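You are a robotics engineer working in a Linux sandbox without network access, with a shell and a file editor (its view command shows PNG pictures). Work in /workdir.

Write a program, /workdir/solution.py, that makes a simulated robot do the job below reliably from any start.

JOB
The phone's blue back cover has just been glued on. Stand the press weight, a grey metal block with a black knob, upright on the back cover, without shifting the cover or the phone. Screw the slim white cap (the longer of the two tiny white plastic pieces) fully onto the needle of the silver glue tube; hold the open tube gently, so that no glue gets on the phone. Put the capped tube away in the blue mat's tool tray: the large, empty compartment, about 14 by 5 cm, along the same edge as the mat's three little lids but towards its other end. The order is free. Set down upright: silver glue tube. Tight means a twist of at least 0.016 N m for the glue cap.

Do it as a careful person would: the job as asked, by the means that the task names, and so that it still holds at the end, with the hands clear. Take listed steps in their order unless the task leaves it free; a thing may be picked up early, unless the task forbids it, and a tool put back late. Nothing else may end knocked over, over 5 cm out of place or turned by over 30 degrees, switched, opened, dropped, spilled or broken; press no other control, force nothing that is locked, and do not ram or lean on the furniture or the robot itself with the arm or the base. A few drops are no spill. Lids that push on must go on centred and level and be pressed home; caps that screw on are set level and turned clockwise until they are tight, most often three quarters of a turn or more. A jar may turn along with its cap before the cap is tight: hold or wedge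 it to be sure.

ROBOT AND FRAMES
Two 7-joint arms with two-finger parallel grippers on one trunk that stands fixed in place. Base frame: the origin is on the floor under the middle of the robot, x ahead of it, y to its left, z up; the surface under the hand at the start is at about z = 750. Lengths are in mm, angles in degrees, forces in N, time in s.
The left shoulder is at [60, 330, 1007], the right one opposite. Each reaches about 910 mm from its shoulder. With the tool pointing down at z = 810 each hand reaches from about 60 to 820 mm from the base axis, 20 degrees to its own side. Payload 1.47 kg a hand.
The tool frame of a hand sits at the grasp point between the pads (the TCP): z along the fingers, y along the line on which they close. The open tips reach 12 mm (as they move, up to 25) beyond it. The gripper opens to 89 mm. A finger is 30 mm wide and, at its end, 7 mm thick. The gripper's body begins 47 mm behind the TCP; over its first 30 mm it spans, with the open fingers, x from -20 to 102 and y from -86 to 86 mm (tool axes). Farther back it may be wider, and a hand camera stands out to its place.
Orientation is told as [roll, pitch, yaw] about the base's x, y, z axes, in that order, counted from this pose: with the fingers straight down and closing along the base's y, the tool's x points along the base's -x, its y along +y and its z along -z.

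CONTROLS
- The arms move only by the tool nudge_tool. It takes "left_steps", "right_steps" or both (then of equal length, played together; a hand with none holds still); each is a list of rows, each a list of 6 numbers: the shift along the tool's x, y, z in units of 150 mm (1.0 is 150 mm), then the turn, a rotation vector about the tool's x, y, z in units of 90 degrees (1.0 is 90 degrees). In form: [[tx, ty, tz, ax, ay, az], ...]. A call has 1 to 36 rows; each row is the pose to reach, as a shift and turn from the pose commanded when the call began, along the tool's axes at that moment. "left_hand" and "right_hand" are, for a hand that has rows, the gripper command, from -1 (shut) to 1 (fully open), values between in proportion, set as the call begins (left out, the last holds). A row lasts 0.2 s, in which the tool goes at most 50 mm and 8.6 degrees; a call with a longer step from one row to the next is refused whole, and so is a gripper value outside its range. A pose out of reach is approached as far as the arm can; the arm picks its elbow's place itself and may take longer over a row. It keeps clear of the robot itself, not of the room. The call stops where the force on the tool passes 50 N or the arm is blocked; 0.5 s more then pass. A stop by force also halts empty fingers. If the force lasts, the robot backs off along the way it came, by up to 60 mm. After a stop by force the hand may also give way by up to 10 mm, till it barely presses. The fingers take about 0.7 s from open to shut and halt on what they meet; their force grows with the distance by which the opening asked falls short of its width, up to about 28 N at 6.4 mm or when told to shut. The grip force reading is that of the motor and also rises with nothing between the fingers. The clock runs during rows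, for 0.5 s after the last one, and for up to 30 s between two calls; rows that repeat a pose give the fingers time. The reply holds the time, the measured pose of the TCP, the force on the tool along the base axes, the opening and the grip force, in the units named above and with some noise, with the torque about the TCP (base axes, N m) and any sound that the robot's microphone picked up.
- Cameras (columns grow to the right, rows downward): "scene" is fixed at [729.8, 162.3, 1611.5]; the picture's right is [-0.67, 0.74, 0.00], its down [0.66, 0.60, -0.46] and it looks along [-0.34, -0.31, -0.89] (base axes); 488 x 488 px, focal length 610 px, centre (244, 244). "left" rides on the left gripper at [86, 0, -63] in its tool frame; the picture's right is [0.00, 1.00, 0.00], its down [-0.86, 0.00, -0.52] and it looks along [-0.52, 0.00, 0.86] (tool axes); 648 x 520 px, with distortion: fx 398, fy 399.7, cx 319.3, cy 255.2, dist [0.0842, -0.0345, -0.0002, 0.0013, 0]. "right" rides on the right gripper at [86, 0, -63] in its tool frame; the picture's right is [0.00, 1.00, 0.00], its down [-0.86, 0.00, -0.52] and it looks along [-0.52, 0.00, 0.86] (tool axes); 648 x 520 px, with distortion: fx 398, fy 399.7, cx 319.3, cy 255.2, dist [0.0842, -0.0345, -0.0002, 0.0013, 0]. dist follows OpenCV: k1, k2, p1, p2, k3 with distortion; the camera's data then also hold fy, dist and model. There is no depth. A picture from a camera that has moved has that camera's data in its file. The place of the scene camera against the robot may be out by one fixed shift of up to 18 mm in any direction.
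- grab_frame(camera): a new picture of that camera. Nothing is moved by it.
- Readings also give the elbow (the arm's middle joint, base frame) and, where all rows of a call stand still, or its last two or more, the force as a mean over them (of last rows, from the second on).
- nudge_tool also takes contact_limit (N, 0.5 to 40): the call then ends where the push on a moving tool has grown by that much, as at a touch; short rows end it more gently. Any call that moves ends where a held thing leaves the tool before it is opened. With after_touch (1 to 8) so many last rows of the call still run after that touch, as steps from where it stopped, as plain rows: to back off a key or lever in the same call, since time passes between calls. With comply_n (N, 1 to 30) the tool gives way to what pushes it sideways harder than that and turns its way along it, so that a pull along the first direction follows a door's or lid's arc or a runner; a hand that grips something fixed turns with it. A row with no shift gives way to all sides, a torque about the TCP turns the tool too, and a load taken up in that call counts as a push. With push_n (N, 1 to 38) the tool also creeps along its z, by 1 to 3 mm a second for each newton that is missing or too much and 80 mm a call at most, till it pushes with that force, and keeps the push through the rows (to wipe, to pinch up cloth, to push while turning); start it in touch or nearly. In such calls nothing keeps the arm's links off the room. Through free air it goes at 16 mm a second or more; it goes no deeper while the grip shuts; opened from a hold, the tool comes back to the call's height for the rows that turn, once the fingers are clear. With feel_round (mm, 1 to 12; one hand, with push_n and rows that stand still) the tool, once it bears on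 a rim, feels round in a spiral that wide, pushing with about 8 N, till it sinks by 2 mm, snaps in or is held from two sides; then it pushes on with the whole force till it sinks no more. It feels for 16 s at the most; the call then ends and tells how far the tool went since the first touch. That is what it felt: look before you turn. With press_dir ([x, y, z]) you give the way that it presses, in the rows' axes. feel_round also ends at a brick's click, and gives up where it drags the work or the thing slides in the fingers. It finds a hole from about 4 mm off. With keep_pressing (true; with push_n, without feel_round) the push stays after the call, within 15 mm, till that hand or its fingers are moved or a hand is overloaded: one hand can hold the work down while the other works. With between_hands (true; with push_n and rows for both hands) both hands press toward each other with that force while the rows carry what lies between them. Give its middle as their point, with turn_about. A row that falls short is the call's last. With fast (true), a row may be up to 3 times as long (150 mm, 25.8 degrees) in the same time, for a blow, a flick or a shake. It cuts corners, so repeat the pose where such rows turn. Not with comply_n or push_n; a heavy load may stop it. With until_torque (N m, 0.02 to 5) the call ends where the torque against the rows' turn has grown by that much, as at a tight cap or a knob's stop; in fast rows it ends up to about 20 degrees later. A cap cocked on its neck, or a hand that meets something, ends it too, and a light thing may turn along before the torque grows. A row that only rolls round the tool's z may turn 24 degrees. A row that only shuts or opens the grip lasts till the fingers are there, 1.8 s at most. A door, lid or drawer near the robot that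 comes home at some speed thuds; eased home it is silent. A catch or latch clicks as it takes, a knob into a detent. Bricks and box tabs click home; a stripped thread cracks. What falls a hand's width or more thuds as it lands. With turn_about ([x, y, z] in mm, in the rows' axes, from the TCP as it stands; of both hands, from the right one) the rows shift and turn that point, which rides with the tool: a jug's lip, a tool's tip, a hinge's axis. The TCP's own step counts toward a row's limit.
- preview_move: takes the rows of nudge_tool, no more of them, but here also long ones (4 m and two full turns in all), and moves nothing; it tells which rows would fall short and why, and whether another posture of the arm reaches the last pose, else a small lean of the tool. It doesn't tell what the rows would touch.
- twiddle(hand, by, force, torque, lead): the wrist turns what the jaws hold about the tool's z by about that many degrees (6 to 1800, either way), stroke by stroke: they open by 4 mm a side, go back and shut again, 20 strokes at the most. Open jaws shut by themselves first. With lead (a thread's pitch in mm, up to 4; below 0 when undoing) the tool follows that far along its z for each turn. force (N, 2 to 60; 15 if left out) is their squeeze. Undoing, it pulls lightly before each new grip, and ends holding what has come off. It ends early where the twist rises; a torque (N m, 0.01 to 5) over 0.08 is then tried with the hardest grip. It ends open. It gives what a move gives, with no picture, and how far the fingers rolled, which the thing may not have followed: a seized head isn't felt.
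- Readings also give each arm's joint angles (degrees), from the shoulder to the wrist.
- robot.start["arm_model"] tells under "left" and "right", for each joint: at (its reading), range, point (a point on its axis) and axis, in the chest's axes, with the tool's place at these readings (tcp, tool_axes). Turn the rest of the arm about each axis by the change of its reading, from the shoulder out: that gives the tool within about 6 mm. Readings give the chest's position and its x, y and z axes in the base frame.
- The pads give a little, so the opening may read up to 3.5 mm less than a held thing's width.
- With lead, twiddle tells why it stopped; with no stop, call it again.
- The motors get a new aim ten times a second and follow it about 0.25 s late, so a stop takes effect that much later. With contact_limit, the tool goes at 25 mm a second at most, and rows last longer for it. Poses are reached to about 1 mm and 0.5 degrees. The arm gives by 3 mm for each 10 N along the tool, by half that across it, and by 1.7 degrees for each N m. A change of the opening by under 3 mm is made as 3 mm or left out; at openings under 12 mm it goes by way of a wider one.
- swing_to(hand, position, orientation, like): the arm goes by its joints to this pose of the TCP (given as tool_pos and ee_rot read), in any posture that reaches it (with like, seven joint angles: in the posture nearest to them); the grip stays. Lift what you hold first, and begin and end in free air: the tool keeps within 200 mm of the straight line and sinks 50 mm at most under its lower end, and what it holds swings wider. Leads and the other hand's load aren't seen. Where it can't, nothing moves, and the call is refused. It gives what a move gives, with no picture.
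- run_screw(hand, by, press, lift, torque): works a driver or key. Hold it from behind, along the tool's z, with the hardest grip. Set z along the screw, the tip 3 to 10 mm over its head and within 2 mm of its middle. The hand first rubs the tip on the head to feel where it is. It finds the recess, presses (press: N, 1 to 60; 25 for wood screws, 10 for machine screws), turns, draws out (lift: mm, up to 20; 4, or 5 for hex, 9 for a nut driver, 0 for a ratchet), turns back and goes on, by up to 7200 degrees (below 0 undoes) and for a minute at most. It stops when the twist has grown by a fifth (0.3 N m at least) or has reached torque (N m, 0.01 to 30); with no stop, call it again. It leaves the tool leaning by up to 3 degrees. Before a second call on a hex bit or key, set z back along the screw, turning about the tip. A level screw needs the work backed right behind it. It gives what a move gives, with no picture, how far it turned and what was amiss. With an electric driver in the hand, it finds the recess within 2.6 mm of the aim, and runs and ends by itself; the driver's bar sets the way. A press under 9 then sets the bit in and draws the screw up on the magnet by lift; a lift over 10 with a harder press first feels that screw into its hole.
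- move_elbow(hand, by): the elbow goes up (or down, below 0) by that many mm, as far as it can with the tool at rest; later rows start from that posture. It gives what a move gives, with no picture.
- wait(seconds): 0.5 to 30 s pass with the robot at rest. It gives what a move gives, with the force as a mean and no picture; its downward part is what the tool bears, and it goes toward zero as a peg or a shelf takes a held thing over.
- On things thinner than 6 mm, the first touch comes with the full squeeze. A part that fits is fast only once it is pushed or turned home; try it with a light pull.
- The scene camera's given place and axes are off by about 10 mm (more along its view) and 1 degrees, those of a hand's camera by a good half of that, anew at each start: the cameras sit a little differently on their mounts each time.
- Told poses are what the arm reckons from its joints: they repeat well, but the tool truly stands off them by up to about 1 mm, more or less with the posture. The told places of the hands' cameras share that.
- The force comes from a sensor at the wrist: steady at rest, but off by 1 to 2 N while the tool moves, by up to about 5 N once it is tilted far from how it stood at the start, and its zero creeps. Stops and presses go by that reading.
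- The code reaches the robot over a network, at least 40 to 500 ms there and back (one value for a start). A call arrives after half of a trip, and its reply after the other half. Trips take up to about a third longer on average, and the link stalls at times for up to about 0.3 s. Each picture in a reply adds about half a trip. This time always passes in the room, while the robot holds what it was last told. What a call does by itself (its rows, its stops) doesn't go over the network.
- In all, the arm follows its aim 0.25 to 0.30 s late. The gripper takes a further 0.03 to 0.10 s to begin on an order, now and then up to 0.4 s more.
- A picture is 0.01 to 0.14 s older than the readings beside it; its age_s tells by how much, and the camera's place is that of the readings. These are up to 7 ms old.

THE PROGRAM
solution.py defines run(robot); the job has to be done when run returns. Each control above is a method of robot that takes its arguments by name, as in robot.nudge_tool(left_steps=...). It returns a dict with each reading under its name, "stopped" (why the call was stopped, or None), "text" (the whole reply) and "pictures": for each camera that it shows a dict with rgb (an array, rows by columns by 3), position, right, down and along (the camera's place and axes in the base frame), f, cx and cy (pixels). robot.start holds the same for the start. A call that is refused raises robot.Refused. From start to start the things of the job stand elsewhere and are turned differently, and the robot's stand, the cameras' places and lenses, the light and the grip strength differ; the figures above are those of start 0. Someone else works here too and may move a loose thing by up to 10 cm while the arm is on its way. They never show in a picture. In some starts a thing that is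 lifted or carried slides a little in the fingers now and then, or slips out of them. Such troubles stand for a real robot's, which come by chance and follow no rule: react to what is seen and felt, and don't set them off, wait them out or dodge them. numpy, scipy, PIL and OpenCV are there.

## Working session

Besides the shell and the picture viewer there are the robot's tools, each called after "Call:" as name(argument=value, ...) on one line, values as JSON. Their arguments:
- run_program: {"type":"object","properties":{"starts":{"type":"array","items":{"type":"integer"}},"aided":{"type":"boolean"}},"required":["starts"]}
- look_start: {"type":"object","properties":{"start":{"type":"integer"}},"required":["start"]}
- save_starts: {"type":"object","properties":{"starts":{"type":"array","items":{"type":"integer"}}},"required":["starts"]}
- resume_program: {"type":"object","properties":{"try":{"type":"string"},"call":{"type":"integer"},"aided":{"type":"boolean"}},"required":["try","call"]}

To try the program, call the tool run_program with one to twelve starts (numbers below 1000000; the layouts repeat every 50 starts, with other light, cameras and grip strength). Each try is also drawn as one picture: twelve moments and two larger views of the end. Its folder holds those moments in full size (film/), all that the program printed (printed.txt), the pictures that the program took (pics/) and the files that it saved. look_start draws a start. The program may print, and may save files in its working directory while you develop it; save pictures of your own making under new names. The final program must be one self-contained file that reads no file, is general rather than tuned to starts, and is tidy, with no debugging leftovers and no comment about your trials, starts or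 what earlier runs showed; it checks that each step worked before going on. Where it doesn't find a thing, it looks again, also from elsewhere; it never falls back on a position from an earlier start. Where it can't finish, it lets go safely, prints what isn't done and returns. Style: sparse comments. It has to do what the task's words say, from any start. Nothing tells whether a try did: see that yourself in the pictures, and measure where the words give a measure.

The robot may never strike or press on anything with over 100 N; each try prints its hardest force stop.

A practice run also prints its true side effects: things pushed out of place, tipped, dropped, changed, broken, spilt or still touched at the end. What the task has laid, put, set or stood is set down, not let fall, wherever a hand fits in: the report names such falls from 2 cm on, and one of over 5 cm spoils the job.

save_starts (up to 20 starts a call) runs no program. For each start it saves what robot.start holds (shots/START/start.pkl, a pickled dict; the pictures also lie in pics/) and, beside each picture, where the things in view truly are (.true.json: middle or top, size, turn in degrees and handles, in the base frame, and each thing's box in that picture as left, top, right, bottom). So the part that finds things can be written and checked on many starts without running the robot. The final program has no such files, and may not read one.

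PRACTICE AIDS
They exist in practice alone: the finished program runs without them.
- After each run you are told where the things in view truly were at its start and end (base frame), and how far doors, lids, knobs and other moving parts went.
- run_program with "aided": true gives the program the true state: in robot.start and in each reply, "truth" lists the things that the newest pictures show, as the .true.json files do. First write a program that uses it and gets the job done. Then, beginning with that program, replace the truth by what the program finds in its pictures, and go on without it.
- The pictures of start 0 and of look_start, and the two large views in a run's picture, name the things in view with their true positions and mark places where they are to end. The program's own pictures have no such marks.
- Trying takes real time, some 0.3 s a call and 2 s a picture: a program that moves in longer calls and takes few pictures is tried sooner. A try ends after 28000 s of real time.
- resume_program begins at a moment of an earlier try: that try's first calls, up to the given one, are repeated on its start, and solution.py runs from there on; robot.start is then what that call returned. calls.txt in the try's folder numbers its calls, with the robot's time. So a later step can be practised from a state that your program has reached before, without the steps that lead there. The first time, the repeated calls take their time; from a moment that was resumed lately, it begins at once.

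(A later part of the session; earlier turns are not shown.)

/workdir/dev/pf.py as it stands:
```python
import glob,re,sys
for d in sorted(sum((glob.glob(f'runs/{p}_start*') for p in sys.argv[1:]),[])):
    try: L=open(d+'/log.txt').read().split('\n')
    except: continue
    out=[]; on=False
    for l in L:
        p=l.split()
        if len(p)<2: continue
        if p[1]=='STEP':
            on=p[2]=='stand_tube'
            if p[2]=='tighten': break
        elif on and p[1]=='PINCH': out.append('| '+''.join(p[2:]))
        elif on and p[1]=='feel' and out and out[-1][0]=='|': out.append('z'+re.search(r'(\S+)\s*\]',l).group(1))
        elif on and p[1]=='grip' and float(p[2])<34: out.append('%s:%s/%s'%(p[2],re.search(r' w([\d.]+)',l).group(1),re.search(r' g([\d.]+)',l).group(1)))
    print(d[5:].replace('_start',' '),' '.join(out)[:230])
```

Call:
run_program(starts=[79,81,84,85,86,87,88,89], aided=true)

```text
start 79: the program ran to its end; ended at 475 s after 256 calls; force stops 0; side effects: none; picture: runs/056_start79/film.png
truly, at the start (base frame, mm): press weight middle [657.0, -190.0, 776.0], turned 96.0 degrees; phone back cover middle [434.0, 25.0, 762.0], turned -90.0 degrees; glue tube middle [451.0, -112.0, 766.0], turned 171.0 degrees; mat tool tray top [572.0, -137.0, 753.0], turned -90.0 degrees; glue cap middle [433.0, 139.0, 757.0], turned -175.0 degrees; holder thumb screw middle [496.0, 282.0, 772.0], turned to 0.0 degrees (shut 0.0, open 360.0); screwdriver swivel cap middle [405.0, -286.0, 759.0], turned to 0.0 degrees (shut 0.0, open 360.0); dispensing tip middle [543.0, 151.0, 756.0], turned -144.0 degrees; paste jar lid middle [373.0, 300.0, 769.0], turned -90.0 degrees; stained wipe middle [408.0, 271.0, 754.0],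 its own corners [[413.0, 239.0, 750.0], [407.0, 232.0, 751.0], [400.0, 239.0, 752.0], [400.0, 248.0, 753.0]], 31% lying open; metal opening pick middle [535.0, 105.0, 755.0], turned -90.0 degrees; holder backstop middle [496.0, 282.0, 760.0], slid to 0.0 (shut 0.0, open 20.0); precision screwdriver middle [470.0, -297.0, 757.0], turned 81.0 degrees; sprung holder jaw middle [542.0, 272.0, 762.0], slid to -0.0 (shut 0.0, open 24.0); opened phone middle [434.0, 25.0, 757.0], turned -83.0 degrees; solder paste jar middle [373.0, 300.0, 760.0], turned -90.0 degrees
truly, at the end (base frame, mm): press weight middle [434.0, 25.0, 788.0], turned 98.0 degrees; phone back cover middle [434.0, 25.0, 762.0], turned -90.0 degrees; glue tube middle [572.0, -136.0, 806.0], turned -89.0 degrees; mat tool tray top [573.0, -137.0, 753.0], turned -90.0 degrees; paste jar lid middle [373.0, 300.0, 769.0], turned -90.0 degrees; solder paste jar middle [373.0, 300.0, 760.0], turned -90.0 degrees; screwdriver swivel cap middle [405.0, -286.0, 759.0], turned to 0.0 degrees (shut 0.0, open 360.0); precision screwdriver middle [470.0, -297.0, 757.0], turned 81.0 degrees; stained wipe middle [408.0, 271.0, 754.0], its own corners [[413.0, 239.0, 750.0], [407.0, 232.0, 751.0], [400.0, 239.0, 752.0], [400.0, 248.0, 753.0]], 31% lying open; battery charger middle [483.0, -497.0, 758.0], turned -90.0 degrees; charger switch middle [456.0, -549.0, 769.0], slid to 0.0 (shut 0.0, open 10.0); glue stripper motor middle [601.0, 366.0, 774.0], turned 22.0 degrees; circuit board holder middle [539.0, 275.0, 760.0], turned -102.0 degrees; stripper rod middle [628.0, 299.0, 773.0], turned to 0.0 degrees (shut 0.0, open 360.0); glue cap middle [572.0, -136.0, 850.0], turned 7.0 degrees; spare battery middle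 [600.0, -495.0, 752.0], turned -87.0 degrees
truly, parts that move: holder thumb screw turns from 0 (shut) to 360 (open) degrees: 0 at the start, 0 to 0 on the way, 0 at the end; screwdriver swivel cap turns from 0 (shut) to 360 (open) degrees: 0 at the start, 0 to 0 on the way, 0 at the end; holder backstop slides from 0 (shut) to 20 (open) mm: 0 at the start, 0 to 0 on the way, 0 at the end; sprung holder jaw slides from 0 (shut) to 24 (open) mm: -0 at the start, -0 to -0 on the way, -0 at the end; stripper switch slides from 0 (shut) to 8 (open) mm: 0 at the start, 0 to 0 on the way, 0 at the end; holder side jaw slides from 0 (shut) to 16 (open) mm: 0 at the start, 0 to 0 on the way, 0 at the end; stripper rod turns from 0 (shut) to 360 (open) degrees: 0 at the start, 0 to 0 on the way, 0 at the end; charger switch slides from 0 (shut) to 10 (open) mm: 0 at the start, 0 to 0 on the way, 0 at the end
place_weight: the weight is not where it was looked for
stow: the right hand lost what it held

start 81: the program ran to its end; ended at 331 s after 198 calls; force stops 0; side effects: none; picture: runs/056_start81/film.png
truly, at the start (base frame, mm): press weight middle [869.0, 41.0, 776.0], turned 7.0 degrees; phone back cover middle [484.0, 25.0, 762.0], turned -90.0 degrees; glue tube middle [501.0, -112.0, 766.0], turned 171.0 degrees; mat tool tray top [622.0, -137.0, 753.0], turned -90.0 degrees; paste jar lid middle [423.0, 300.0, 769.0], turned -90.0 degrees; glue cap middle [483.0, 139.0, 757.0], turned -175.0 degrees; holder thumb screw middle [546.0, 282.0, 772.0], turned to 0.0 degrees (shut 0.0, open 360.0); stained wipe middle [458.0, 271.0, 754.0], its own corners [[463.0, 239.0, 750.0], [457.0, 232.0, 751.0], [450.0, 239.0, 752.0],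 [450.0, 248.0, 753.0]], 31% lying open; solder paste jar middle [423.0, 300.0, 760.0], turned -90.0 degrees; holder backstop middle [546.0, 282.0, 760.0], slid to 0.0 (shut 0.0, open 20.0); sprung holder jaw middle [592.0, 272.0, 762.0], slid to -0.0 (shut 0.0, open 24.0); dispensing tip middle [593.0, 151.0, 756.0], turned -144.0 degrees; circuit board holder middle [589.0, 275.0, 760.0], turned -102.0 degrees; metal opening pick middle [585.0, 105.0, 755.0], turned -90.0 degrees; left mat lid middle [635.0, 158.0, 759.0], turned to -0.0 degrees (shut 0.0, open 150.0); opened phone middle [484.0, 25.0, 757.0], turned -83.0 degrees
truly, at the end (base frame, mm): press weight middle [483.0, 27.0, 788.0], turned 96.0 degrees; phone back cover middle [484.0, 25.0, 762.0], turned -90.0 degrees; glue tube middle [623.0, -134.0, 806.0], turned 90.0 degrees; paste jar lid middle [423.0, 300.0, 769.0], turned -90.0 degrees; solder paste jar middle [423.0, 300.0, 760.0], turned -90.0 degrees; screwdriver swivel cap middle [455.0, -286.0, 759.0], turned to 0.0 degrees (shut 0.0, open 360.0); stained wipe middle [458.0, 271.0, 754.0], its own corners [[463.0, 239.0, 750.0], [457.0, 232.0, 751.0], [450.0, 239.0, 752.0], [450.0, 248.0, 753.0]], 31% lying open; precision screwdriver middle [520.0, -297.0, 757.0], turned 81.0 degrees; battery charger middle [533.0, -497.0, 758.0], turned -90.0 degrees; charger switch middle [506.0, -549.0, 769.0], slid to 0.0 (shut 0.0, open 10.0); circuit board holder middle [589.0, 275.0, 760.0], turned -102.0 degrees; glue stripper motor middle [651.0, 366.0, 774.0], turned 22.0 degrees; glue cap middle [623.0, -134.0, 850.0], turned 178.0 degrees; stripper rod middle [678.0, 299.0, 773.0], turned to 0.0 degrees (shut 0.0, open 360.0); spare battery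 middle [650.0, -495.0, 752.0], turned -87.0 degrees; heating plate middle [520.0, 650.0, 775.0], turned -90.0 degrees
truly, parts that move: holder thumb screw turns from 0 (shut) to 360 (open) degrees: 0 at the start, 0 to 0 on the way, 0 at the end; holder backstop slides from 0 (shut) to 20 (open) mm: 0 at the start, 0 to 0 on the way, 0 at the end; sprung holder jaw slides from 0 (shut) to 24 (open) mm: -0 at the start, -0 to -0 on the way, -0 at the end; left mat lid turns from 0 (shut) to 150 (open) degrees: -0 at the start, -0 to -0 on the way, -0 at the end; stripper switch slides from 0 (shut) to 8 (open) mm: 0 at the start, 0 to 0 on the way, 0 at the end; holder side jaw slides from 0 (shut) to 16 (open) mm: 0 at the start, 0 to 0 on the way, 0 at the end; screwdriver swivel cap turns from 0 (shut) to 360 (open) degrees: 0 at the start, 0 to 0 on the way, 0 at the end; right mat lid turns from 0 (shut) to 150 (open) degrees: -0 at the start, -0 to -0 on the way, -0 at the end
stand_tube: the lying open tube is not where it was looked for

start 84: the program ran to its end; ended at 457 s after 249 calls; force stops 0; side effects: none; picture: runs/056_start84/film.png
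truly, at the start (base frame, mm): press weight middle [715.0, 12.0, 776.0], turned -104.0 degrees; phone back cover middle [484.0, 75.0, 762.0], turned -90.0 degrees; glue tube middle [501.0, -62.0, 766.0], turned 171.0 degrees; mat tool tray top [622.0, -87.0, 753.0], turned -90.0 degrees; glue cap middle [483.0, 189.0, 757.0], turned -175.0 degrees; opened phone middle [484.0, 75.0, 757.0], turned -83.0 degrees; screwdriver swivel cap middle [455.0, -236.0, 759.0], turned to 0.0 degrees (shut 0.0, open 360.0); sensor ribbon middle [462.0, 32.0, 762.0]; paste jar lid middle [423.0, 350.0, 769.0], turned -90.0 degrees; precision screwdriver middle [520.0, -247.0, 757.0], turned 81.0 degrees; stained wipe middle [458.0, 321.0, 754.0], its own corners [[463.0, 289.0, 750.0], [457.0, 282.0, 751.0], [450.0, 289.0, 752.0], [450.0, 298.0, 753.0]], 31% lying open; metal opening pick middle [585.0, 155.0, 755.0], turned -90.0 degrees; dispensing tip middle [593.0, 201.0, 756.0], turned -144.0 degrees; solder paste jar middle [423.0, 350.0, 760.0], turned -90.0 degrees; holder thumb screw middle [546.0, 332.0, 772.0], turned to 0.0 degrees (shut 0.0, open 360.0); silicone repair mat middle [510.0, 19.0, 754.0], turned -90.0 degrees
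truly, at the end (base frame, mm): press weight middle [485.0, 76.0, 788.0], turned -92.0 degrees; phone back cover middle [484.0, 75.0, 762.0], turned -90.0 degrees; glue tube middle [625.0, -87.0, 806.0], turned 88.0 degrees; mat tool tray top [623.0, -87.0, 753.0], turned -90.0 degrees; paste jar lid middle [423.0, 350.0, 769.0], turned -90.0 degrees; solder paste jar middle [423.0, 350.0, 760.0], turned -90.0 degrees; stained wipe middle [458.0, 321.0, 754.0], its own corners [[463.0, 289.0, 750.0], [457.0, 282.0, 751.0], [450.0, 289.0, 752.0], [450.0, 298.0, 753.0]], 31% lying open; charger switch middle [506.0, -499.0, 769.0], slid to 0.0 (shut 0.0, open 10.0); battery charger middle [533.0, -447.0, 758.0], turned -90.0 degrees; screwdriver swivel cap middle [455.0, -236.0, 759.0], turned to 0.0 degrees (shut 0.0, open 360.0); precision screwdriver middle [520.0, -247.0, 757.0], turned 81.0 degrees; sprung holder jaw middle [592.0, 322.0, 762.0], slid to -0.0 (shut 0.0, open 24.0); circuit board holder middle [589.0, 325.0, 760.0], turned -102.0 degrees; glue stripper motor middle [651.0, 416.0, 774.0], turned 22.0 degrees; holder side jaw middle [643.0, 325.0, 762.0], slid to 0.0 (shut 0.0, open 16.0); spare battery middle [650.0, -445.0, 752.0], turned -87.0 degrees
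truly, parts that move: screwdriver swivel cap turns from 0 (shut) to 360 (open) degrees: 0 at the start, 0 to 0 on the way, 0 at the end; holder thumb screw turns from 0 (shut) to 360 (open) degrees: 0 at the start, 0 to 0 on the way, 0 at the end; holder backstop slides from 0 (shut) to 20 (open) mm: 0 at the start, 0 to 0 on the way, 0 at the end; sprung holder jaw slides from 0 (shut) to 24 (open) mm: -0 at the start, -0 to -0 on the way, -0 at the end; stripper switch slides from 0 (shut) to 8 (open) mm: 0 at the start, 0 to 0 on the way, 0 at the end; right mat lid turns from 0 (shut) to 150 (open) degrees: -0 at the start, -0 to -0 on the way, -0 at the end; middle mat lid turns from 0 (shut) to 150 (open) degrees: -0 at the start, -0 to -0 on the way, -0 at the end; left mat lid turns from 0 (shut) to 150 (open) degrees: -0 at the start, -0 to -0 on the way, -0 at the end
stand_tube: the right hand lost what it held
stand_tube: the lying open tube is not where it was looked for
stand_tube: the right hand lost what it held
place_weight: the left hand lost what it held

start 85: the program ran to its end; ended at 352 s after 171 calls; force stops 0; side effects: none; picture: runs/056_start85/film.png
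truly, at the start (base frame, mm): press weight middle [885.0, -232.0, 776.0], turned -171.0 degrees; phone back cover middle [534.0, 75.0, 762.0], turned -90.0 degrees; glue tube middle [551.0, -62.0, 766.0], turned 171.0 degrees; mat tool tray top [672.0, -87.0, 753.0], turned -90.0 degrees; glue cap middle [533.0, 189.0, 757.0], turned -175.0 degrees; opened phone middle [534.0, 75.0, 757.0], turned -83.0 degrees; metal opening pick middle [635.0, 155.0, 755.0], turned -90.0 degrees; dispensing tip middle [643.0, 201.0, 756.0], turned -144.0 degrees; stained wipe middle [508.0, 321.0, 754.0], its own corners [[513.0, 289.0, 750.0], [507.0, 282.0, 751.0], [500.0, 289.0, 752.0], [500.0, 298.0, 753.0]], 31% lying open; holder thumb screw middle [596.0, 332.0, 772.0], turned to 0.0 degrees (shut 0.0, open 360.0); paste jar lid middle [473.0, 350.0, 769.0], turned -90.0 degrees; sensor ribbon middle [512.0, 32.0, 762.0]; holder backstop middle [596.0, 332.0, 760.0], slid to 0.0 (shut 0.0, open 20.0); solder paste jar middle [473.0, 350.0, 760.0], turned -90.0 degrees; left mat lid middle [685.0, 208.0, 759.0], turned to -0.0 degrees (shut 0.0, open 150.0); middle mat lid middle [685.0, 166.0, 759.0], turned to -0.0 degrees (shut 0.0, open 150.0)
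truly, at the end (base frame, mm): press weight middle [532.0, 76.0, 788.0], turned -86.0 degrees; phone back cover middle [534.0, 75.0, 762.0], turned -90.0 degrees; glue tube middle [673.0, -86.0, 806.0], turned 88.0 degrees; mat tool tray top [673.0, -87.0, 753.0], turned -90.0 degrees; paste jar lid middle [473.0, 350.0, 769.0], turned -90.0 degrees; stained wipe middle [508.0, 321.0, 754.0], its own corners [[513.0, 289.0, 750.0], [507.0, 282.0, 751.0], [500.0, 289.0, 752.0], [500.0, 298.0, 753.0]], 31% lying open; screwdriver swivel cap middle [505.0, -236.0, 759.0], turned to 0.0 degrees (shut 0.0, open 360.0); charger switch middle [556.0, -499.0, 769.0], slid to 0.0 (shut 0.0, open 10.0); battery charger middle [583.0, -447.0, 758.0], turned -90.0 degrees; precision screwdriver middle [570.0, -247.0, 757.0], turned 81.0 degrees; circuit board holder middle [639.0, 325.0, 760.0], turned -102.0 degrees; blue wire middle [411.0, 609.0, 706.0]; orange wire middle [398.0, 601.0, 695.0]; glue stripper motor middle [701.0, 416.0, 774.0], turned 22.0 degrees; spare battery middle [700.0, -445.0, 752.0], turned -87.0 degrees; stripper rod middle [728.0, 349.0, 773.0], turned to 0.0 degrees (shut 0.0, open 360.0)
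truly, parts that move: holder thumb screw turns from 0 (shut) to 360 (open) degrees: 0 at the start, 0 to 0 on the way, 0 at the end; holder backstop slides from 0 (shut) to 20 (open) mm: 0 at the start, 0 to 0 on the way, 0 at the end; left mat lid turns from 0 (shut) to 150 (open) degrees: -0 at the start, -0 to -0 on the way, -0 at the end; middle mat lid turns from 0 (shut) to 150 (open) degrees: -0 at the start, -0 to -0 on the way, -0 at the end; screwdriver swivel cap turns from 0 (shut) to 360 (open) degrees: 0 at the start, 0 to 0 on the way, 0 at the end; sprung holder jaw slides from 0 (shut) to 24 (open) mm: -0 at the start, -0 to -0 on the way, -0 at the end; stripper switch slides from 0 (shut) to 8 (open) mm: 0 at the start, 0 to 0 on the way, 0 at the end; charger switch slides from 0 (shut) to 10 (open) mm: 0 at the start, 0 to 0 on the way, 0 at the end

start 86: the program ran to its end; ended at 457 s after 282 calls; force stops 0; side effects: glue tube broken; picture: runs/056_start86/film.png
truly, at the start (base frame, mm): press weight middle [765.0, -217.0, 776.0], turned -115.0 degrees; phone back cover middle [534.0, -25.0, 762.0], turned -90.0 degrees; glue tube middle [551.0, -162.0, 766.0], turned 171.0 degrees; mat tool tray top [672.0, -187.0, 753.0], turned -90.0 degrees; screwdriver swivel cap middle [505.0, -336.0, 759.0], turned to 0.0 degrees (shut 0.0, open 360.0); precision screwdriver middle [570.0, -347.0, 757.0], turned 81.0 degrees; glue cap middle [533.0, 89.0, 757.0], turned -175.0 degrees; sensor ribbon middle [512.0, -68.0, 762.0]; opened phone middle [534.0, -25.0, 757.0], turned -83.0 degrees; paste jar lid middle [473.0, 250.0, 769.0], turned -90.0 degrees; battery charger middle [583.0, -547.0, 758.0], turned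 -90.0 degrees; solder paste jar middle [473.0, 250.0, 760.0], turned -90.0 degrees; stained wipe middle [508.0, 221.0, 754.0], its own corners [[513.0, 189.0, 750.0], [507.0, 182.0, 751.0], [500.0, 189.0, 752.0], [500.0, 198.0, 753.0]], 31% lying open; charger switch middle [556.0, -599.0, 769.0], slid to 0.0 (shut 0.0, open 10.0); silicone repair mat middle [560.0, -81.0, 754.0], turned -90.0 degrees; holder thumb screw middle [596.0, 232.0, 772.0], turned to 0.0 degrees (shut 0.0, open 360.0)
truly, at the end (base frame, mm): press weight middle [534.0, -24.0, 788.0], turned -85.0 degrees; phone back cover middle [534.0, -25.0, 762.0], turned -90.0 degrees; glue tube middle [670.0, -187.0, 806.0], turned -90.0 degrees; mat tool tray top [673.0, -187.0, 753.0], turned -90.0 degrees; screwdriver swivel cap middle [505.0, -336.0, 759.0], turned to 0.1 degrees (shut 0.0, open 360.0); paste jar lid middle [473.0, 250.0, 769.0], turned -90.0 degrees; solder paste jar middle [473.0, 250.0, 760.0], turned -90.0 degrees; precision screwdriver middle [570.0, -347.0, 757.0], turned 81.0 degrees; stained wipe middle [508.0, 221.0, 754.0], its own corners [[513.0, 189.0, 750.0], [507.0, 182.0, 751.0], [500.0, 189.0, 752.0], [500.0, 198.0, 753.0]], 31% lying open; blue wire middle [411.0, 509.0, 706.0]; orange wire middle [398.0, 501.0, 695.0]; battery charger middle [583.0, -547.0, 758.0], turned -90.0 degrees; charger switch middle [556.0, -599.0, 769.0], slid to 0.0 (shut 0.0, open 10.0); heating plate middle [570.0, 600.0, 775.0], turned -90.0 degrees; glue cap middle [670.0, -187.0, 850.0], turned -180.0 degrees; sprung holder jaw middle [642.0, 222.0, 762.0], slid to -0.0 (shut 0.0, open 24.0)
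truly, parts that move: screwdriver swivel cap turns from 0 (shut) to 360 (open) degrees: 0 at the start, 0 to 0.1 on the way, 0.1 at the end; charger switch slides from 0 (shut) to 10 (open) mm: 0 at the start, 0 to 0 on the way, 0 at the end; holder thumb screw turns from 0 (shut) to 360 (open) degrees: 0 at the start, 0 to 0 on the way, 0 at the end; holder backstop slides from 0 (shut) to 20 (open) mm: 0 at the start, 0 to 0 on the way, 0 at the end; stripper switch slides from 0 (shut) to 8 (open) mm: 0 at the start, 0 to 0 on the way, 0 at the end; right mat lid turns from 0 (shut) to 150 (open) degrees: -0 at the start, -0 to -0 on the way, -0 at the end; middle mat lid turns from 0 (shut) to 150 (open) degrees: -0 at the start, -0 to -0 on the way, -0 at the end; left mat lid turns from 0 (shut) to 150 (open) degrees: -0 at the start, -0 to -0 on the way, -0 at the end
stand_tube: the right hand lost what it held
stand_tube: the right hand lost what it held
stand_tube: the right hand lost what it held

start 87: the program ran to its end; ended at 344 s after 186 calls; force stops 0; side effects: none; picture: runs/056_start87/film.png
truly, at the start (base frame, mm): press weight middle [767.0, -72.0, 776.0], turned 73.0 degrees; phone back cover middle [534.0, 25.0, 762.0], turned -90.0 degrees; glue tube middle [551.0, -112.0, 766.0], turned 171.0 degrees; mat tool tray top [672.0, -137.0, 753.0], turned -90.0 degrees; paste jar lid middle [473.0, 300.0, 769.0], turned -90.0 degrees; glue cap middle [533.0, 139.0, 757.0], turned -175.0 degrees; solder paste jar middle [473.0, 300.0, 760.0], turned -90.0 degrees; stained wipe middle [508.0, 271.0, 754.0], its own corners [[513.0, 239.0, 750.0], [507.0, 232.0, 751.0], [500.0, 239.0, 752.0], [500.0, 248.0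, 753.0]], 31% lying open; screwdriver swivel cap middle [505.0, -286.0, 759.0], turned to 0.0 degrees (shut 0.0, open 360.0); holder thumb screw middle [596.0, 282.0, 772.0], turned to 0.0 degrees (shut 0.0, open 360.0); precision screwdriver middle [570.0, -297.0, 757.0], turned 81.0 degrees; opened phone middle [534.0, 25.0, 757.0], turned -83.0 degrees; holder backstop middle [596.0, 282.0, 760.0], slid to 0.0 (shut 0.0, open 20.0); sensor ribbon middle [512.0, -18.0, 762.0]; dispensing tip middle [643.0, 151.0, 756.0], turned -144.0 degrees; metal opening pick middle [635.0, 105.0, 755.0], turned -90.0 degrees
truly, at the end (base frame, mm): press weight middle [535.0, 27.0, 788.0], turned 93.0 degrees; phone back cover middle [534.0, 25.0, 762.0], turned -90.0 degrees; glue tube middle [673.0, -137.0, 806.0], turned 89.0 degrees; mat tool tray top [673.0, -137.0, 753.0], turned -90.0 degrees; paste jar lid middle [473.0, 300.0, 769.0], turned -90.0 degrees; solder paste jar middle [473.0, 300.0, 760.0], turned -90.0 degrees; screwdriver swivel cap middle [505.0, -286.0, 759.0], turned to 0.0 degrees (shut 0.0, open 360.0); stained wipe middle [508.0, 271.0, 754.0], its own corners [[513.0, 239.0, 750.0], [507.0, 232.0, 751.0], [500.0, 239.0, 752.0], [500.0, 248.0, 753.0]], 31% lying open; precision screwdriver middle [570.0, -297.0, 757.0], turned 81.0 degrees; battery charger middle [583.0, -497.0, 758.0], turned -90.0 degrees; charger switch middle [556.0, -549.0, 769.0], slid to 0.0 (shut 0.0, open 10.0); sprung holder jaw middle [642.0, 272.0, 762.0], slid to -0.0 (shut 0.0, open 24.0); circuit board holder middle [639.0, 275.0, 760.0], turned -102.0 degrees; glue stripper motor middle [701.0, 366.0, 774.0], turned 22.0 degrees; holder side jaw middle [693.0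, 275.0, 762.0], slid to 0.0 (shut 0.0, open 16.0); glue cap middle [673.0, -137.0, 850.0], turned 178.0 degrees
truly, parts that move: screwdriver swivel cap turns from 0 (shut) to 360 (open) degrees: 0 at the start, 0 to 0 on the way, 0 at the end; holder thumb screw turns from 0 (shut) to 360 (open) degrees: 0 at the start, 0 to 0 on the way, 0 at the end; holder backstop slides from 0 (shut) to 20 (open) mm: 0 at the start, 0 to 0 on the way, 0 at the end; sprung holder jaw slides from 0 (shut) to 24 (open) mm: -0 at the start, -0 to -0 on the way, -0 at the end; charger switch slides from 0 (shut) to 10 (open) mm: 0 at the start, 0 to 0 on the way, 0 at the end; right mat lid turns from 0 (shut) to 150 (open) degrees: -0 at the start, -0 to -0 on the way, -0 at the end; middle mat lid turns from 0 (shut) to 150 (open) degrees: -0 at the start, -0 to -0 on the way, -0 at the end; left mat lid turns from 0 (shut) to 150 (open) degrees: -0 at the start, -0 to -0 on the way, -0 at the end
stand_tube: the lying open tube is not where it was looked for

start 88: the program ran to its end; ended at 363 s after 191 calls; force stops 0; side effects: none; picture: runs/056_start88/film.png
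truly, at the start (base frame, mm): press weight middle [716.0, -151.0, 776.0], turned 75.0 degrees; phone back cover middle [484.0, 25.0, 762.0], turned -90.0 degrees; glue tube middle [501.0, -112.0, 766.0], turned 171.0 degrees; mat tool tray top [622.0, -137.0, 753.0], turned -90.0 degrees; glue cap middle [483.0, 139.0, 757.0], turned -175.0 degrees; precision screwdriver middle [520.0, -297.0, 757.0], turned 81.0 degrees; screwdriver swivel cap middle [455.0, -286.0, 759.0], turned to 0.0 degrees (shut 0.0, open 360.0); opened phone middle [484.0, 25.0, 757.0], turned -83.0 degrees; stained wipe middle [458.0, 271.0, 754.0], its own corners [[463.0, 239.0, 750.0], [457.0, 232.0, 751.0], [450.0, 239.0, 752.0], [450.0, 248.0, 753.0]], 31% lying open; paste jar lid middle [423.0, 300.0, 769.0], turned -90.0 degrees; holder thumb screw middle [546.0, 282.0, 772.0], turned to 0.0 degrees (shut 0.0, open 360.0); metal opening pick middle [585.0, 105.0, 755.0], turned -90.0 degrees; sensor ribbon middle [462.0, -18.0, 762.0]; dispensing tip middle [593.0, 151.0, 756.0], turned -144.0 degrees; solder paste jar middle [423.0, 300.0, 760.0], turned -90.0 degrees; holder backstop middle [546.0, 282.0, 760.0], slid to 0.0 (shut 0.0, open 20.0)
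truly, at the end (base frame, mm): press weight middle [483.0, 28.0, 788.0], turned 95.0 degrees; phone back cover middle [484.0, 25.0, 762.0], turned -90.0 degrees; glue tube middle [623.0, -137.0, 806.0], turned 89.0 degrees; mat tool tray top [623.0, -137.0, 753.0], turned -90.0 degrees; paste jar lid middle [423.0, 300.0, 769.0], turned -90.0 degrees; solder paste jar middle [423.0, 300.0, 760.0], turned -90.0 degrees; screwdriver swivel cap middle [455.0, -286.0, 759.0], turned to 0.0 degrees (shut 0.0, open 360.0); stained wipe middle [458.0, 271.0, 754.0], its own corners [[463.0, 239.0, 750.0], [457.0, 232.0, 751.0], [450.0, 239.0, 752.0], [450.0, 248.0, 753.0]], 31% lying open; precision screwdriver middle [520.0, -297.0, 757.0], turned 81.0 degrees; battery charger middle [533.0, -497.0, 758.0], turned -90.0 degrees; charger switch middle [506.0, -549.0, 769.0], slid to 0.0 (shut 0.0, open 10.0); sprung holder jaw middle [592.0, 272.0, 762.0], slid to -0.0 (shut 0.0, open 24.0); circuit board holder middle [589.0, 275.0, 760.0], turned -102.0 degrees; holder side jaw middle [643.0, 275.0, 762.0], slid to 0.0 (shut 0.0, open 16.0); glue cap middle [623.0, -137.0, 850.0], turned 179.0 degrees; spare battery middle [650.0, -495.0, 752.0], turned -87.0 degrees
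truly, parts that move: screwdriver swivel cap turns from 0 (shut) to 360 (open) degrees: 0 at the start, 0 to 0 on the way, 0 at the end; holder thumb screw turns from 0 (shut) to 360 (open) degrees: 0 at the start, 0 to 0 on the way, 0 at the end; holder backstop slides from 0 (shut) to 20 (open) mm: 0 at the start, 0 to 0 on the way, 0 at the end; stripper switch slides from 0 (shut) to 8 (open) mm: 0 at the start, 0 to 0 on the way, 0 at the end; sprung holder jaw slides from 0 (shut) to 24 (open) mm: -0 at the start, -0 to -0 on the way, -0 at the end; charger switch slides from 0 (shut) to 10 (open) mm: 0 at the start, 0 to 0 on the way, 0 at the end; right mat lid turns from 0 (shut) to 150 (open) degrees: -0 at the start, -0 to -0 on the way, -0 at the end; middle mat lid turns from 0 (shut) to 150 (open) degrees: -0 at the start, -0 to -0 on the way, -0 at the end
place_weight: the weight is not where it was looked for

start 89: the program ran to its end; ended at 291 s after 178 calls; force stops 0; side effects: none; picture: runs/056_start89/film.png
truly, at the start (base frame, mm): press weight middle [819.0, 0.0, 776.0], turned -87.0 degrees; phone back cover middle [434.0, 75.0, 762.0], turned -90.0 degrees; glue tube middle [451.0, -62.0, 766.0], turned 171.0 degrees; mat tool tray top [572.0, -87.0, 753.0], turned -90.0 degrees; screwdriver swivel cap middle [405.0, -236.0, 759.0], turned to 0.0 degrees (shut 0.0, open 360.0); precision screwdriver middle [470.0, -247.0, 757.0], turned 81.0 degrees; glue cap middle [433.0, 189.0, 757.0], turned -175.0 degrees; opened phone middle [434.0, 75.0, 757.0], turned -83.0 degrees; dispensing tip middle [543.0, 201.0, 756.0], turned -144.0 degrees; holder thumb screw middle [496.0, 332.0, 772.0], turned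 to 0.0 degrees (shut 0.0, open 360.0); metal opening pick middle [535.0, 155.0, 755.0], turned -90.0 degrees; paste jar lid middle [373.0, 350.0, 769.0], turned -90.0 degrees; stained wipe middle [408.0, 321.0, 754.0], its own corners [[413.0, 289.0, 750.0], [407.0, 282.0, 751.0], [400.0, 289.0, 752.0], [400.0, 298.0, 753.0]], 31% lying open; sensor ribbon middle [412.0, 32.0, 762.0]; holder backstop middle [496.0, 332.0, 760.0], slid to 0.0 (shut 0.0, open 20.0); left mat lid middle [585.0, 208.0, 759.0], turned to -0.0 degrees (shut 0.0, open 150.0)
truly, at the end (base frame, mm): press weight middle [434.0, 77.0, 788.0], turned -84.0 degrees; phone back cover middle [434.0, 75.0, 762.0], turned -90.0 degrees; glue tube middle [574.0, -85.0, 806.0], turned 89.0 degrees; mat tool tray top [573.0, -87.0, 753.0], turned -90.0 degrees; paste jar lid middle [373.0, 350.0, 769.0], turned -90.0 degrees; solder paste jar middle [373.0, 350.0, 760.0], turned -90.0 degrees; stained wipe middle [408.0, 321.0, 754.0], its own corners [[413.0, 289.0, 750.0], [407.0, 282.0, 751.0], [400.0, 289.0, 752.0], [400.0, 298.0, 753.0]], 31% lying open; battery charger middle [483.0, -447.0, 758.0], turned -90.0 degrees; charger switch middle [456.0, -499.0, 769.0], slid to 0.0 (shut 0.0, open 10.0); screwdriver swivel cap middle [405.0, -236.0, 759.0], turned to 0.0 degrees (shut 0.0, open 360.0); sprung holder jaw middle [542.0, 322.0, 762.0], slid to -0.0 (shut 0.0, open 24.0); precision screwdriver middle [470.0, -247.0, 757.0], turned 81.0 degrees; circuit board holder middle [539.0, 325.0, 760.0], turned -102.0 degrees; glue stripper motor middle [601.0, 416.0, 774.0], turned 22.0 degrees; stripper rod middle [628.0, 349.0, 773.0], turned to 0.0 degrees (shut 0.0, open 360.0); temperature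 dial middle [377.0, 634.0, 801.0], turned to 0.0 degrees (shut 0.0, open 240.0)
truly, parts that move: screwdriver swivel cap turns from 0 (shut) to 360 (open) degrees: 0 at the start, 0 to 0 on the way, 0 at the end; holder thumb screw turns from 0 (shut) to 360 (open) degrees: 0 at the start, 0 to 0 on the way, 0 at the end; holder backstop slides from 0 (shut) to 20 (open) mm: 0 at the start, 0 to 0 on the way, 0 at the end; left mat lid turns from 0 (shut) to 150 (open) degrees: -0 at the start, -0 to -0 on the way, -0 at the end; stripper switch slides from 0 (shut) to 8 (open) mm: 0 at the start, 0 to 0 on the way, 0 at the end; sprung holder jaw slides from 0 (shut) to 24 (open) mm: -0 at the start, -0 to -0 on the way, -0 at the end; holder side jaw slides from 0 (shut) to 16 (open) mm: 0 at the start, 0 to 0 on the way, 0 at the end; charger switch slides from 0 (shut) to 10 (open) mm: 0 at the start, 0 to 0 on the way, 0 at the end
```

```bash
cd /workdir && python3 dev/sm.py 056; python3 dev/pf.py 056
```

```text
79: find_ {[451, -112, 766] y171 t90} stand <49 (20, 0, -12)> t(-0.6|t0) cap_t tight R360 place <249 the weight is not where it was looked for> place stow <317 the right hand lost what it held> find_ {[490, -247, 762] y167 t79} stand <341 (10, 0, 5)> find_ {[494, -136, 761] y4 t79} stand <391 (20, 0, -12)> t(-10.2|t11) t(1.|t1) stow z872.8 
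    474 END [434, 25, 788] y98 t1 [434, 25, 762] y-90 t1 [572, -136, 806] y-89 t0 [572, -136, 850] y7 t0
81: find_ {[501, -112, 766] y171 t90} stand <44 (20, 0, -12)> <44 the lying open tube is not where it was looked for> find_ {[409, -124, 766] y-146 t90} stand <64 (20, 0, -12)> t(-1.4|t1) cap_t tight R360 place stow z872.3 
    331 END [483, 27, 788] y96 t1 [484, 25, 762] y-90 t1 [623, -134, 806] y90 t0 [623, -134, 850] y178 t0
84: find_ {[501, -62, 766] y171 t90} stand <47 (20, 0, -12)> <56 the right hand lost what it held> find_ {[493, -87, 766] y179 t90} stand <77 (20, 0, -12)> <77 the lying open tube is not where it was looked for> find_ {[400, -91, 766] y166 t90} stand <99 (20, 0, -12)> <108 the right hand lost what it held> find_ {[456, -93, 766] y159 t90} stand <129 (20, 0, -12)> t(-1.|t1) cap_t tight R360 place <340 the left hand lost what it held> place stow z873.8 
    457 END [485, 76, 788] y-92 t1 [484, 75, 762] y-90 t1 [625, -87, 806] y88 t0 [625, -87, 850] y178 t0
85: find_ {[551, -62, 766] y171 t90} stand <53 (20, 0, -12)> t(-1.|t1) cap_t tight R360 place stow z873.2 
    351 END [532, 76, 788] y-86 t1 [534, 75, 762] y-90 t1 [673, -86, 806] y88 t0 [672, -86, 850] y179 t0
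86: find_ {[551, -162, 766] y171 t90} stand <44 (20, 0, -12)> <57 the right hand lost what it held> find_ {[509, -292, 762] y178 t78} stand <79 (10, 0, 5)> <84 the right hand lost what it held> find_ {[507, -236, 762] y179 t78} stand <121 (10, 0, 5)> find_ {[509, -191, 761] y0 t79} stand <172 (20, 0, -12)> <182 the right hand lost what it held> find_ {[509, -188, 761] y-1 t79} stand <209 (20, 0, -12)> t(-10.2|t12) t(1.4|t1) cap_t tight R360 place stow z873. 
    457 END [534, -24, 788] y-85 t1 [534, -25, 762] y-90 t1 [670, -187, 806] y-90 t0 [670, -187, 850] y-180 t0
87: find_ {[551, -112, 766] y171 t90} stand <48 (20, 0, -12)> <48 the lying open tube is not where it was looked for> find_ {[496, -134, 766] y-168 t90} stand <70 (20, 0, -12)> t(-0.6|t0) cap_t tight R359 place stow z873.1 
    344 END [535, 27, 788] y93 t1 [534, 25, 762] y-90 t1 [673, -137, 806] y89 t0 [673, -137, 850] y178 t0
88: find_ {[501, -112, 766] y171 t90} stand <54 (20, 0, -12)> t(-1.|t1) cap_t tight R360 place <258 the weight is not where it was looked for> place stow z873.1 
    363 END [483, 28, 788] y95 t1 [484, 25, 762] y-90 t1 [623, -137, 806] y89 t0 [623, -137, 850] y179 t0
89: find_ {[451, -62, 766] y171 t90} stand <45 (20, 0, -12)> t(-0.6|t1) cap_t tight R360 R540 place stow z873.2 
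    291 END [434, 77, 788] y-84 t1 [434, 75, 762] y-90 t1 [574, -85, 806] y89 t0 [574, -85, 850] y178 t0
056 79 | (20,0,-12) z781.1 29.8:32.0/3.2
056 81 | (20,0,-12) | (20,0,-12) z781.4 29.8:31.6/4.1
056 84 | (20,0,-12) z781.3 29.8:31.6/4.4 | (20,0,-12) | (20,0,-12) z781.7 29.8:31.6/5.0 | (20,0,-12) z780.9 29.8:31.6/4.8
056 85 | (20,0,-12) z781.5 29.8:31.9/4.2
056 86 | (20,0,-12) z780.9 29.8:32.1/3.9 | (10,0,5) z780.1 31.8:32.1/0.0 30.5:30.5/0.6 29.3:30.5/1.5 28.4:29.2/1.8 27.7:29.2/1.5 26.8:28.9/3.9 | (10,0,5) z779.7 31.8:31.6/0.5 30.6:30.8/0.2 29.3:29.7/0.4 28.1:29.2/2.4 27.5:29.2/2.5 27.0:2
056 87 | (20,0,-12) | (20,0,-12) z780.6 29.8:32.0/2.9
056 88 | (20,0,-12) z781.3 29.8:31.5/4.3
056 89 | (20,0,-12) z780.7 29.8:31.7/3.7
```

```bash
cd /workdir && awk '$1>=40 && $1<=245' runs/056_start86/log.txt | grep -v "travel\|fit v.* r280\|standing capped\|lying capped\|standing open tube r110" | cut -c1-140; cat runs/056_start86/printed.txt | head
```

```text
44   PINCH (20, 0, -12)
44      fit v3 lying open tube r28 [ 550.4 -162.4  753. ] a81 sc 0.84 err [-0.6 -0.4] | [551, -162, 766] y171 t90
48   feel False r [ 553.3 -142.   780.9] h81 l-12 w45.9 g0.0 F[-0.1 -0.6  0.2] j6 50
48      fit v4 lying open tube r18 [ 550.4 -162.8  753. ] a81 sc 0.83 err [-0.6 -0.8] | [551, -162, 766] y171 t90
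49   grip 29.8 r [ 553.1 -142.2  781.3] h81 l-12 w32.1 g3.9 F[ 0.5 -0.7  0.6] j6 49
57   TROUBLE the right hand lost what it held
58   grip 48.5 r [ 508.7 -256.1  846.8] h90 l79 w48.3 g0.1 F[-1.9  1.2  1.4] j6 88
60 STEP find_tube
70      fit v6 lying open tube r110 [ 506.6 -292.   753. ] a268 sc 0.91 err [-2.4  0. ] | [509, -292, 762] y178 t78
70 STEP stand_tube
79   PINCH (10, 0, 5)
79      fit v7 lying open tube r28 [ 508.2 -289.   753. ] a268 sc 0.92 err [-0.8  3. ] | [509, -292, 762] y178 t78
82   feel False r [ 506.4 -301.5  780.1] h-92 l5 w48.3 g0.1 F[ 0.1 -0.5  0.4] j6 33
82      fit v8 lying open tube r18 [ 508.2 -288.   753. ] a268 sc 0.84 err [-0.8  4. ] | [509, -292, 762] y178 t78
84   TROUBLE the right hand lost what it held
84   grip 31.8 r [ 506.4 -301.3  780.4] h-92 l5 w32.1 g0.0 F[-0.2 -0.5  0.4] j6 33
85   grip 39.5 r [ 506.4 -301.3  780.4] h-92 l5 w40.0 g0.0 F[-0.1 -0.5  0.5] j6 33
87   TROUBLE the right hand lost what it held
87   grip 30.5 r [ 506.4 -301.2  780.6] h-92 l5 w30.5 g0.6 F[-0.2 -0.6  0.4] j6 33
88   grip 38.3 r [ 506.4 -301.1  780.6] h-92 l5 w38.3 g0.1 F[-0.1 -0.5  0.3] j6 33
89   grip 29.3 r [ 506.4 -301.1  780.6] h-92 l5 w30.5 g1.5 F[-0.2 -0.5  0.6] j6 33
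90   grip 37.4 r [ 506.4 -301.1  780.6] h-92 l5 w38.1 g0.2 F[-0.1 -0.6  0.4] j6 33
92   TROUBLE the right hand lost what it held
92   grip 28.4 r [ 506.5 -301.1  780.9] h-92 l5 w29.2 g1.8 F[-0.1 -0.5  0.5] j6 33
93   grip 36.7 r [ 506.5 -301.1  780.9] h-92 l5 w36.7 g0.0 F[-0.1 -0.4  0.3] j6 33
94   grip 27.7 r [ 506.5 -301.1  780.9] h-92 l5 w29.2 g1.5 F[-0.1 -0.2  0.5] j6 33
95   grip 35.8 r [ 506.5 -301.1  780.9] h-92 l5 w35.6 g0.1 F[-0.1 -0.4  0.4] j6 33
97   grip 26.8 r [ 506.5 -301.   781. ] h-92 l5 w28.9 g3.9 F[ 0.  -0.3  0.5] j6 33
100   TROUBLE the right hand lost what it held
101   grip 44.5 r [ 507.  -214.7  805.9] h-92 l5 w44.3 g0.0 F[-0.2 -0.2  0.2] j6 39
104 STEP find_tube
112      fit v10 lying open tube r110 [ 505.  -235.2  753. ] a269 sc 0.75 err [-2.   0.8] | [507, -236, 762] y179 t78
112 STEP stand_tube
121   PINCH (10, 0, 5)
121      fit v11 lying open tube r28 [ 506.6 -231.8  753. ] a269 sc 0.80 err [-0.4  4.2] | [507, -236, 762] y179 t78
124   feel False r [ 505.2 -245.4  779.7] h-91 l5 w47.5 g0.0 F[ 0.  -0.4  0.5] j6 35
124      fit v12 lying open tube r18 [ 506.2 -230.4  753. ] a269 sc 0.75 err [-0.8  5.6] | [507, -236, 762] y179 t78
125   grip 31.8 r [ 505.  -245.3  779.9] h-91 l5 w31.6 g0.5 F[ 0.1 -0.4  0.5] j6 34
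126   grip 39.6 r [ 504.9 -245.3  779.8] h-91 l5 w39.7 g0.1 F[-0.1 -0.3  0.5] j6 34
127   grip 30.6 r [ 505.  -245.3  779.9] h-91 l5 w30.8 g0.2 F[ 0.3 -0.5  0.6] j6 34
128   grip 38.3 r [ 505.  -245.3  779.9] h-91 l5 w38.9 g0.0 F[ 0.  -0.4  0.4] j6 34
130   grip 29.3 r [ 505.  -245.3  779.9] h-91 l5 w29.7 g0.4 F[ 0.2 -0.4  0.6] j6 34
131   grip 37.1 r [ 505.  -245.3  779.9] h-91 l5 w36.7 g0.1 F[-0.1 -0.2  0.4] j6 34
132   grip 28.1 r [ 505.  -245.3  780. ] h-91 l5 w29.2 g2.4 F[ 0.3 -0.2  0.5] j6 34
133   grip 36.5 r [ 505.  -245.3  779.9] h-91 l5 w36.5 g0.0 F[ 0.2 -0.4  0.4] j6 34
134   grip 27.5 r [ 505.  -245.2  780. ] h-91 l5 w29.2 g2.5 F[ 0.1 -0.2  0.4] j6 35
135   grip 36.0 r [ 505.  -245.2  780. ] h-91 l5 w35.6 g0.1 F[-0.1 -0.3  0.3] j6 35
137   grip 27.0 r [ 505.  -245.2  780. ] h-91 l5 w28.9 g3.5 F[ 0.2 -0.4  0.4] j6 34
153   feel False r [ 508.7 -176.6  780.7] h90 l5 w28.4 g2.6 F[-0.7 -0.2 -0.4] j6 33
154   grip 46.4 r [ 508.6 -176.4  779.6] h90 l5 w46.4 g0.0 F[-0.5 -0.2 -0.1] j6 32
154 STEP find_tube
164      fit v14 lying open tube r110 [ 507.6 -191.8  753. ] a90 sc 0.75 err [-1.4 -0.8] | [509, -191, 761] y0 t79
164 STEP stand_tube
172   PINCH (20, 0, -12)
172      fit v15 lying open tube r28 [ 509.2 -195.6  753. ] a90 sc 0.77 err [ 0.2 -4.6] | [509, -191, 761] y0 t79
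175   feel False r [ 507.7 -171.8  780.8] h90 l-12 w45.6 g0.0 F[ 0.4 -0.8  0. ] j6 43
175      fit v16 lying open tube r18 [ 509.2 -197.2  753. ] a90 sc 0.73 err [ 0.2 -6.2] | [509, -191, 761] y0 t79
177   grip 29.8 r [ 507.7 -171.7  781.1] h90 l-12 w29.7 g0.7 F[ 0.5 -0.8  0.3] j6 43
178   grip 37.7 r [ 507.7 -171.7  781.1] h90 l-12 w37.5 g0.1 F[ 0.3 -0.8  0.2] j6 43
179   grip 28.7 r [ 507.7 -171.7  781.1] h90 l-12 w28.9 g0.5 F[ 0.5 -0.7  0.2] j6 43
180   grip 36.5 r [ 507.7 -171.7  781.1] h90 l-12 w36.7 g0.0 F[ 0.2 -0.6  0.1] j6 43
182   TROUBLE the right hand lost what it held
182   grip 27.5 r [ 507.8 -171.8  781.3] h90 l-12 w28.1 g1.2 F[ 0.4 -0.7  0.3] j6 43
183   grip 35.5 r [ 507.8 -171.8  781.3] h90 l-12 w35.6 g0.1 F[ 0.3 -0.6  0.1] j6 43
184   grip 26.5 r [ 507.8 -171.8  781.3] h90 l-12 w28.1 g1.8 F[ 0.3 -0.9  0.2] j6 43
186   grip 34.8 r [ 507.8 -171.8  781.3] h90 l-12 w34.3 g0.1 F[ 0.3 -0.7  0.1] j6 43
187   grip 25.8 r [ 507.7 -171.9  781.3] h90 l-12 w27.5 g3.2 F[ 0.3 -0.8  0.2] j6 43
190   TROUBLE the right hand lost what it held
191   grip 43.7 r [ 508.8 -176.   812.2] h90 l7 w43.5 g0.0 F[-0.5  0.3  0.2] j6 36
193 STEP find_tube
201      fit v18 lying open tube r110 [ 507.6 -188.8  753. ] a89 sc 0.74 err [-1.4 -0.8] | [509, -188, 761] y-1 t79
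201 STEP stand_tube
209   PINCH (20, 0, -12)
209      fit v19 lying open tube r28 [ 509.4 -191.4  753. ] a90 sc 0.75 err [ 0.4 -3.4] | [509, -188, 761] y-1 t79
212   feel False r [ 507.9 -168.6  781.6] h89 l-12 w46.4 g0.1 F[ 0.5 -0.7  0.3] j6 44
212      fit v20 lying open tube r18 [ 509.4 -193.8  753. ] a90 sc 0.72 err [ 0.4 -5.8] | [509, -188, 761] y-1 t79
214   grip 29.8 r [ 508.  -168.6  781.8] h89 l-12 w30.5 g0.0 F[ 0.5 -0.7  0.2] j6 44
215   grip 37.5 r [ 508.  -168.6  781.8] h89 l-12 w37.3 g0.0 F[ 0.5 -0.6  0.2] j6 44
216   grip 28.5 r [ 508.1 -168.5  781.9] h89 l-12 w28.4 g0.0 F[ 0.9 -0.6  0.2] j6 44
217   grip 36.1 r [ 508.1 -168.6  781.8] h89 l-12 w36.5 g0.2 F[ 0.5 -0.7 -0.1] j6 44
218   grip 27.1 r [ 508.1 -168.6  781.9] h89 l-12 w28.1 g0.8 F[ 0.5 -0.7  0. ] j6 44
219   grip 35.0 r [ 508.1 -168.6  781.8] h89 l-12 w34.8 g0.1 F[ 0.5 -0.7  0. ] j6 44
221   grip 26.0 r [ 508.1 -168.6  781.9] h89 l-12 w27.5 g3.7 F[ 0.7 -0.7  0.2] j6 44
227   tilt [-10.2   0.2] [508, -235, 829] y0 t12
230   tilt [1.4 0.1] [508, -240, 826] y1 t1
237   feel True r [ 508.2 -255.6  827.2] h90 l68 w27.5 g3.8 F[-1.3  1.2  1.4] j6 72
239   grip 55.0 r [ 508.3 -255.6  827.2] h90 l68 w55.1 g0.1 F[-1.4  1.1  1.1] j6 72
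244      fit v23 standing open tube r25 [ 508.7 -240.4  753. ] a12 sc 0.72 err [ 0.7 -1.4] | [508, -239, 806] y0 t0
244 STEP cap_tube
244      fit v24 standing open tube r25 [ 509.  -240.9  753. ] a344 sc 0.72 err [ 1.  -1.9] | [508, -239, 806] y0 t0
stand_tube: the right hand lost what it held
stand_tube: the right hand lost what it held
stand_tube: the right hand lost what it held
```

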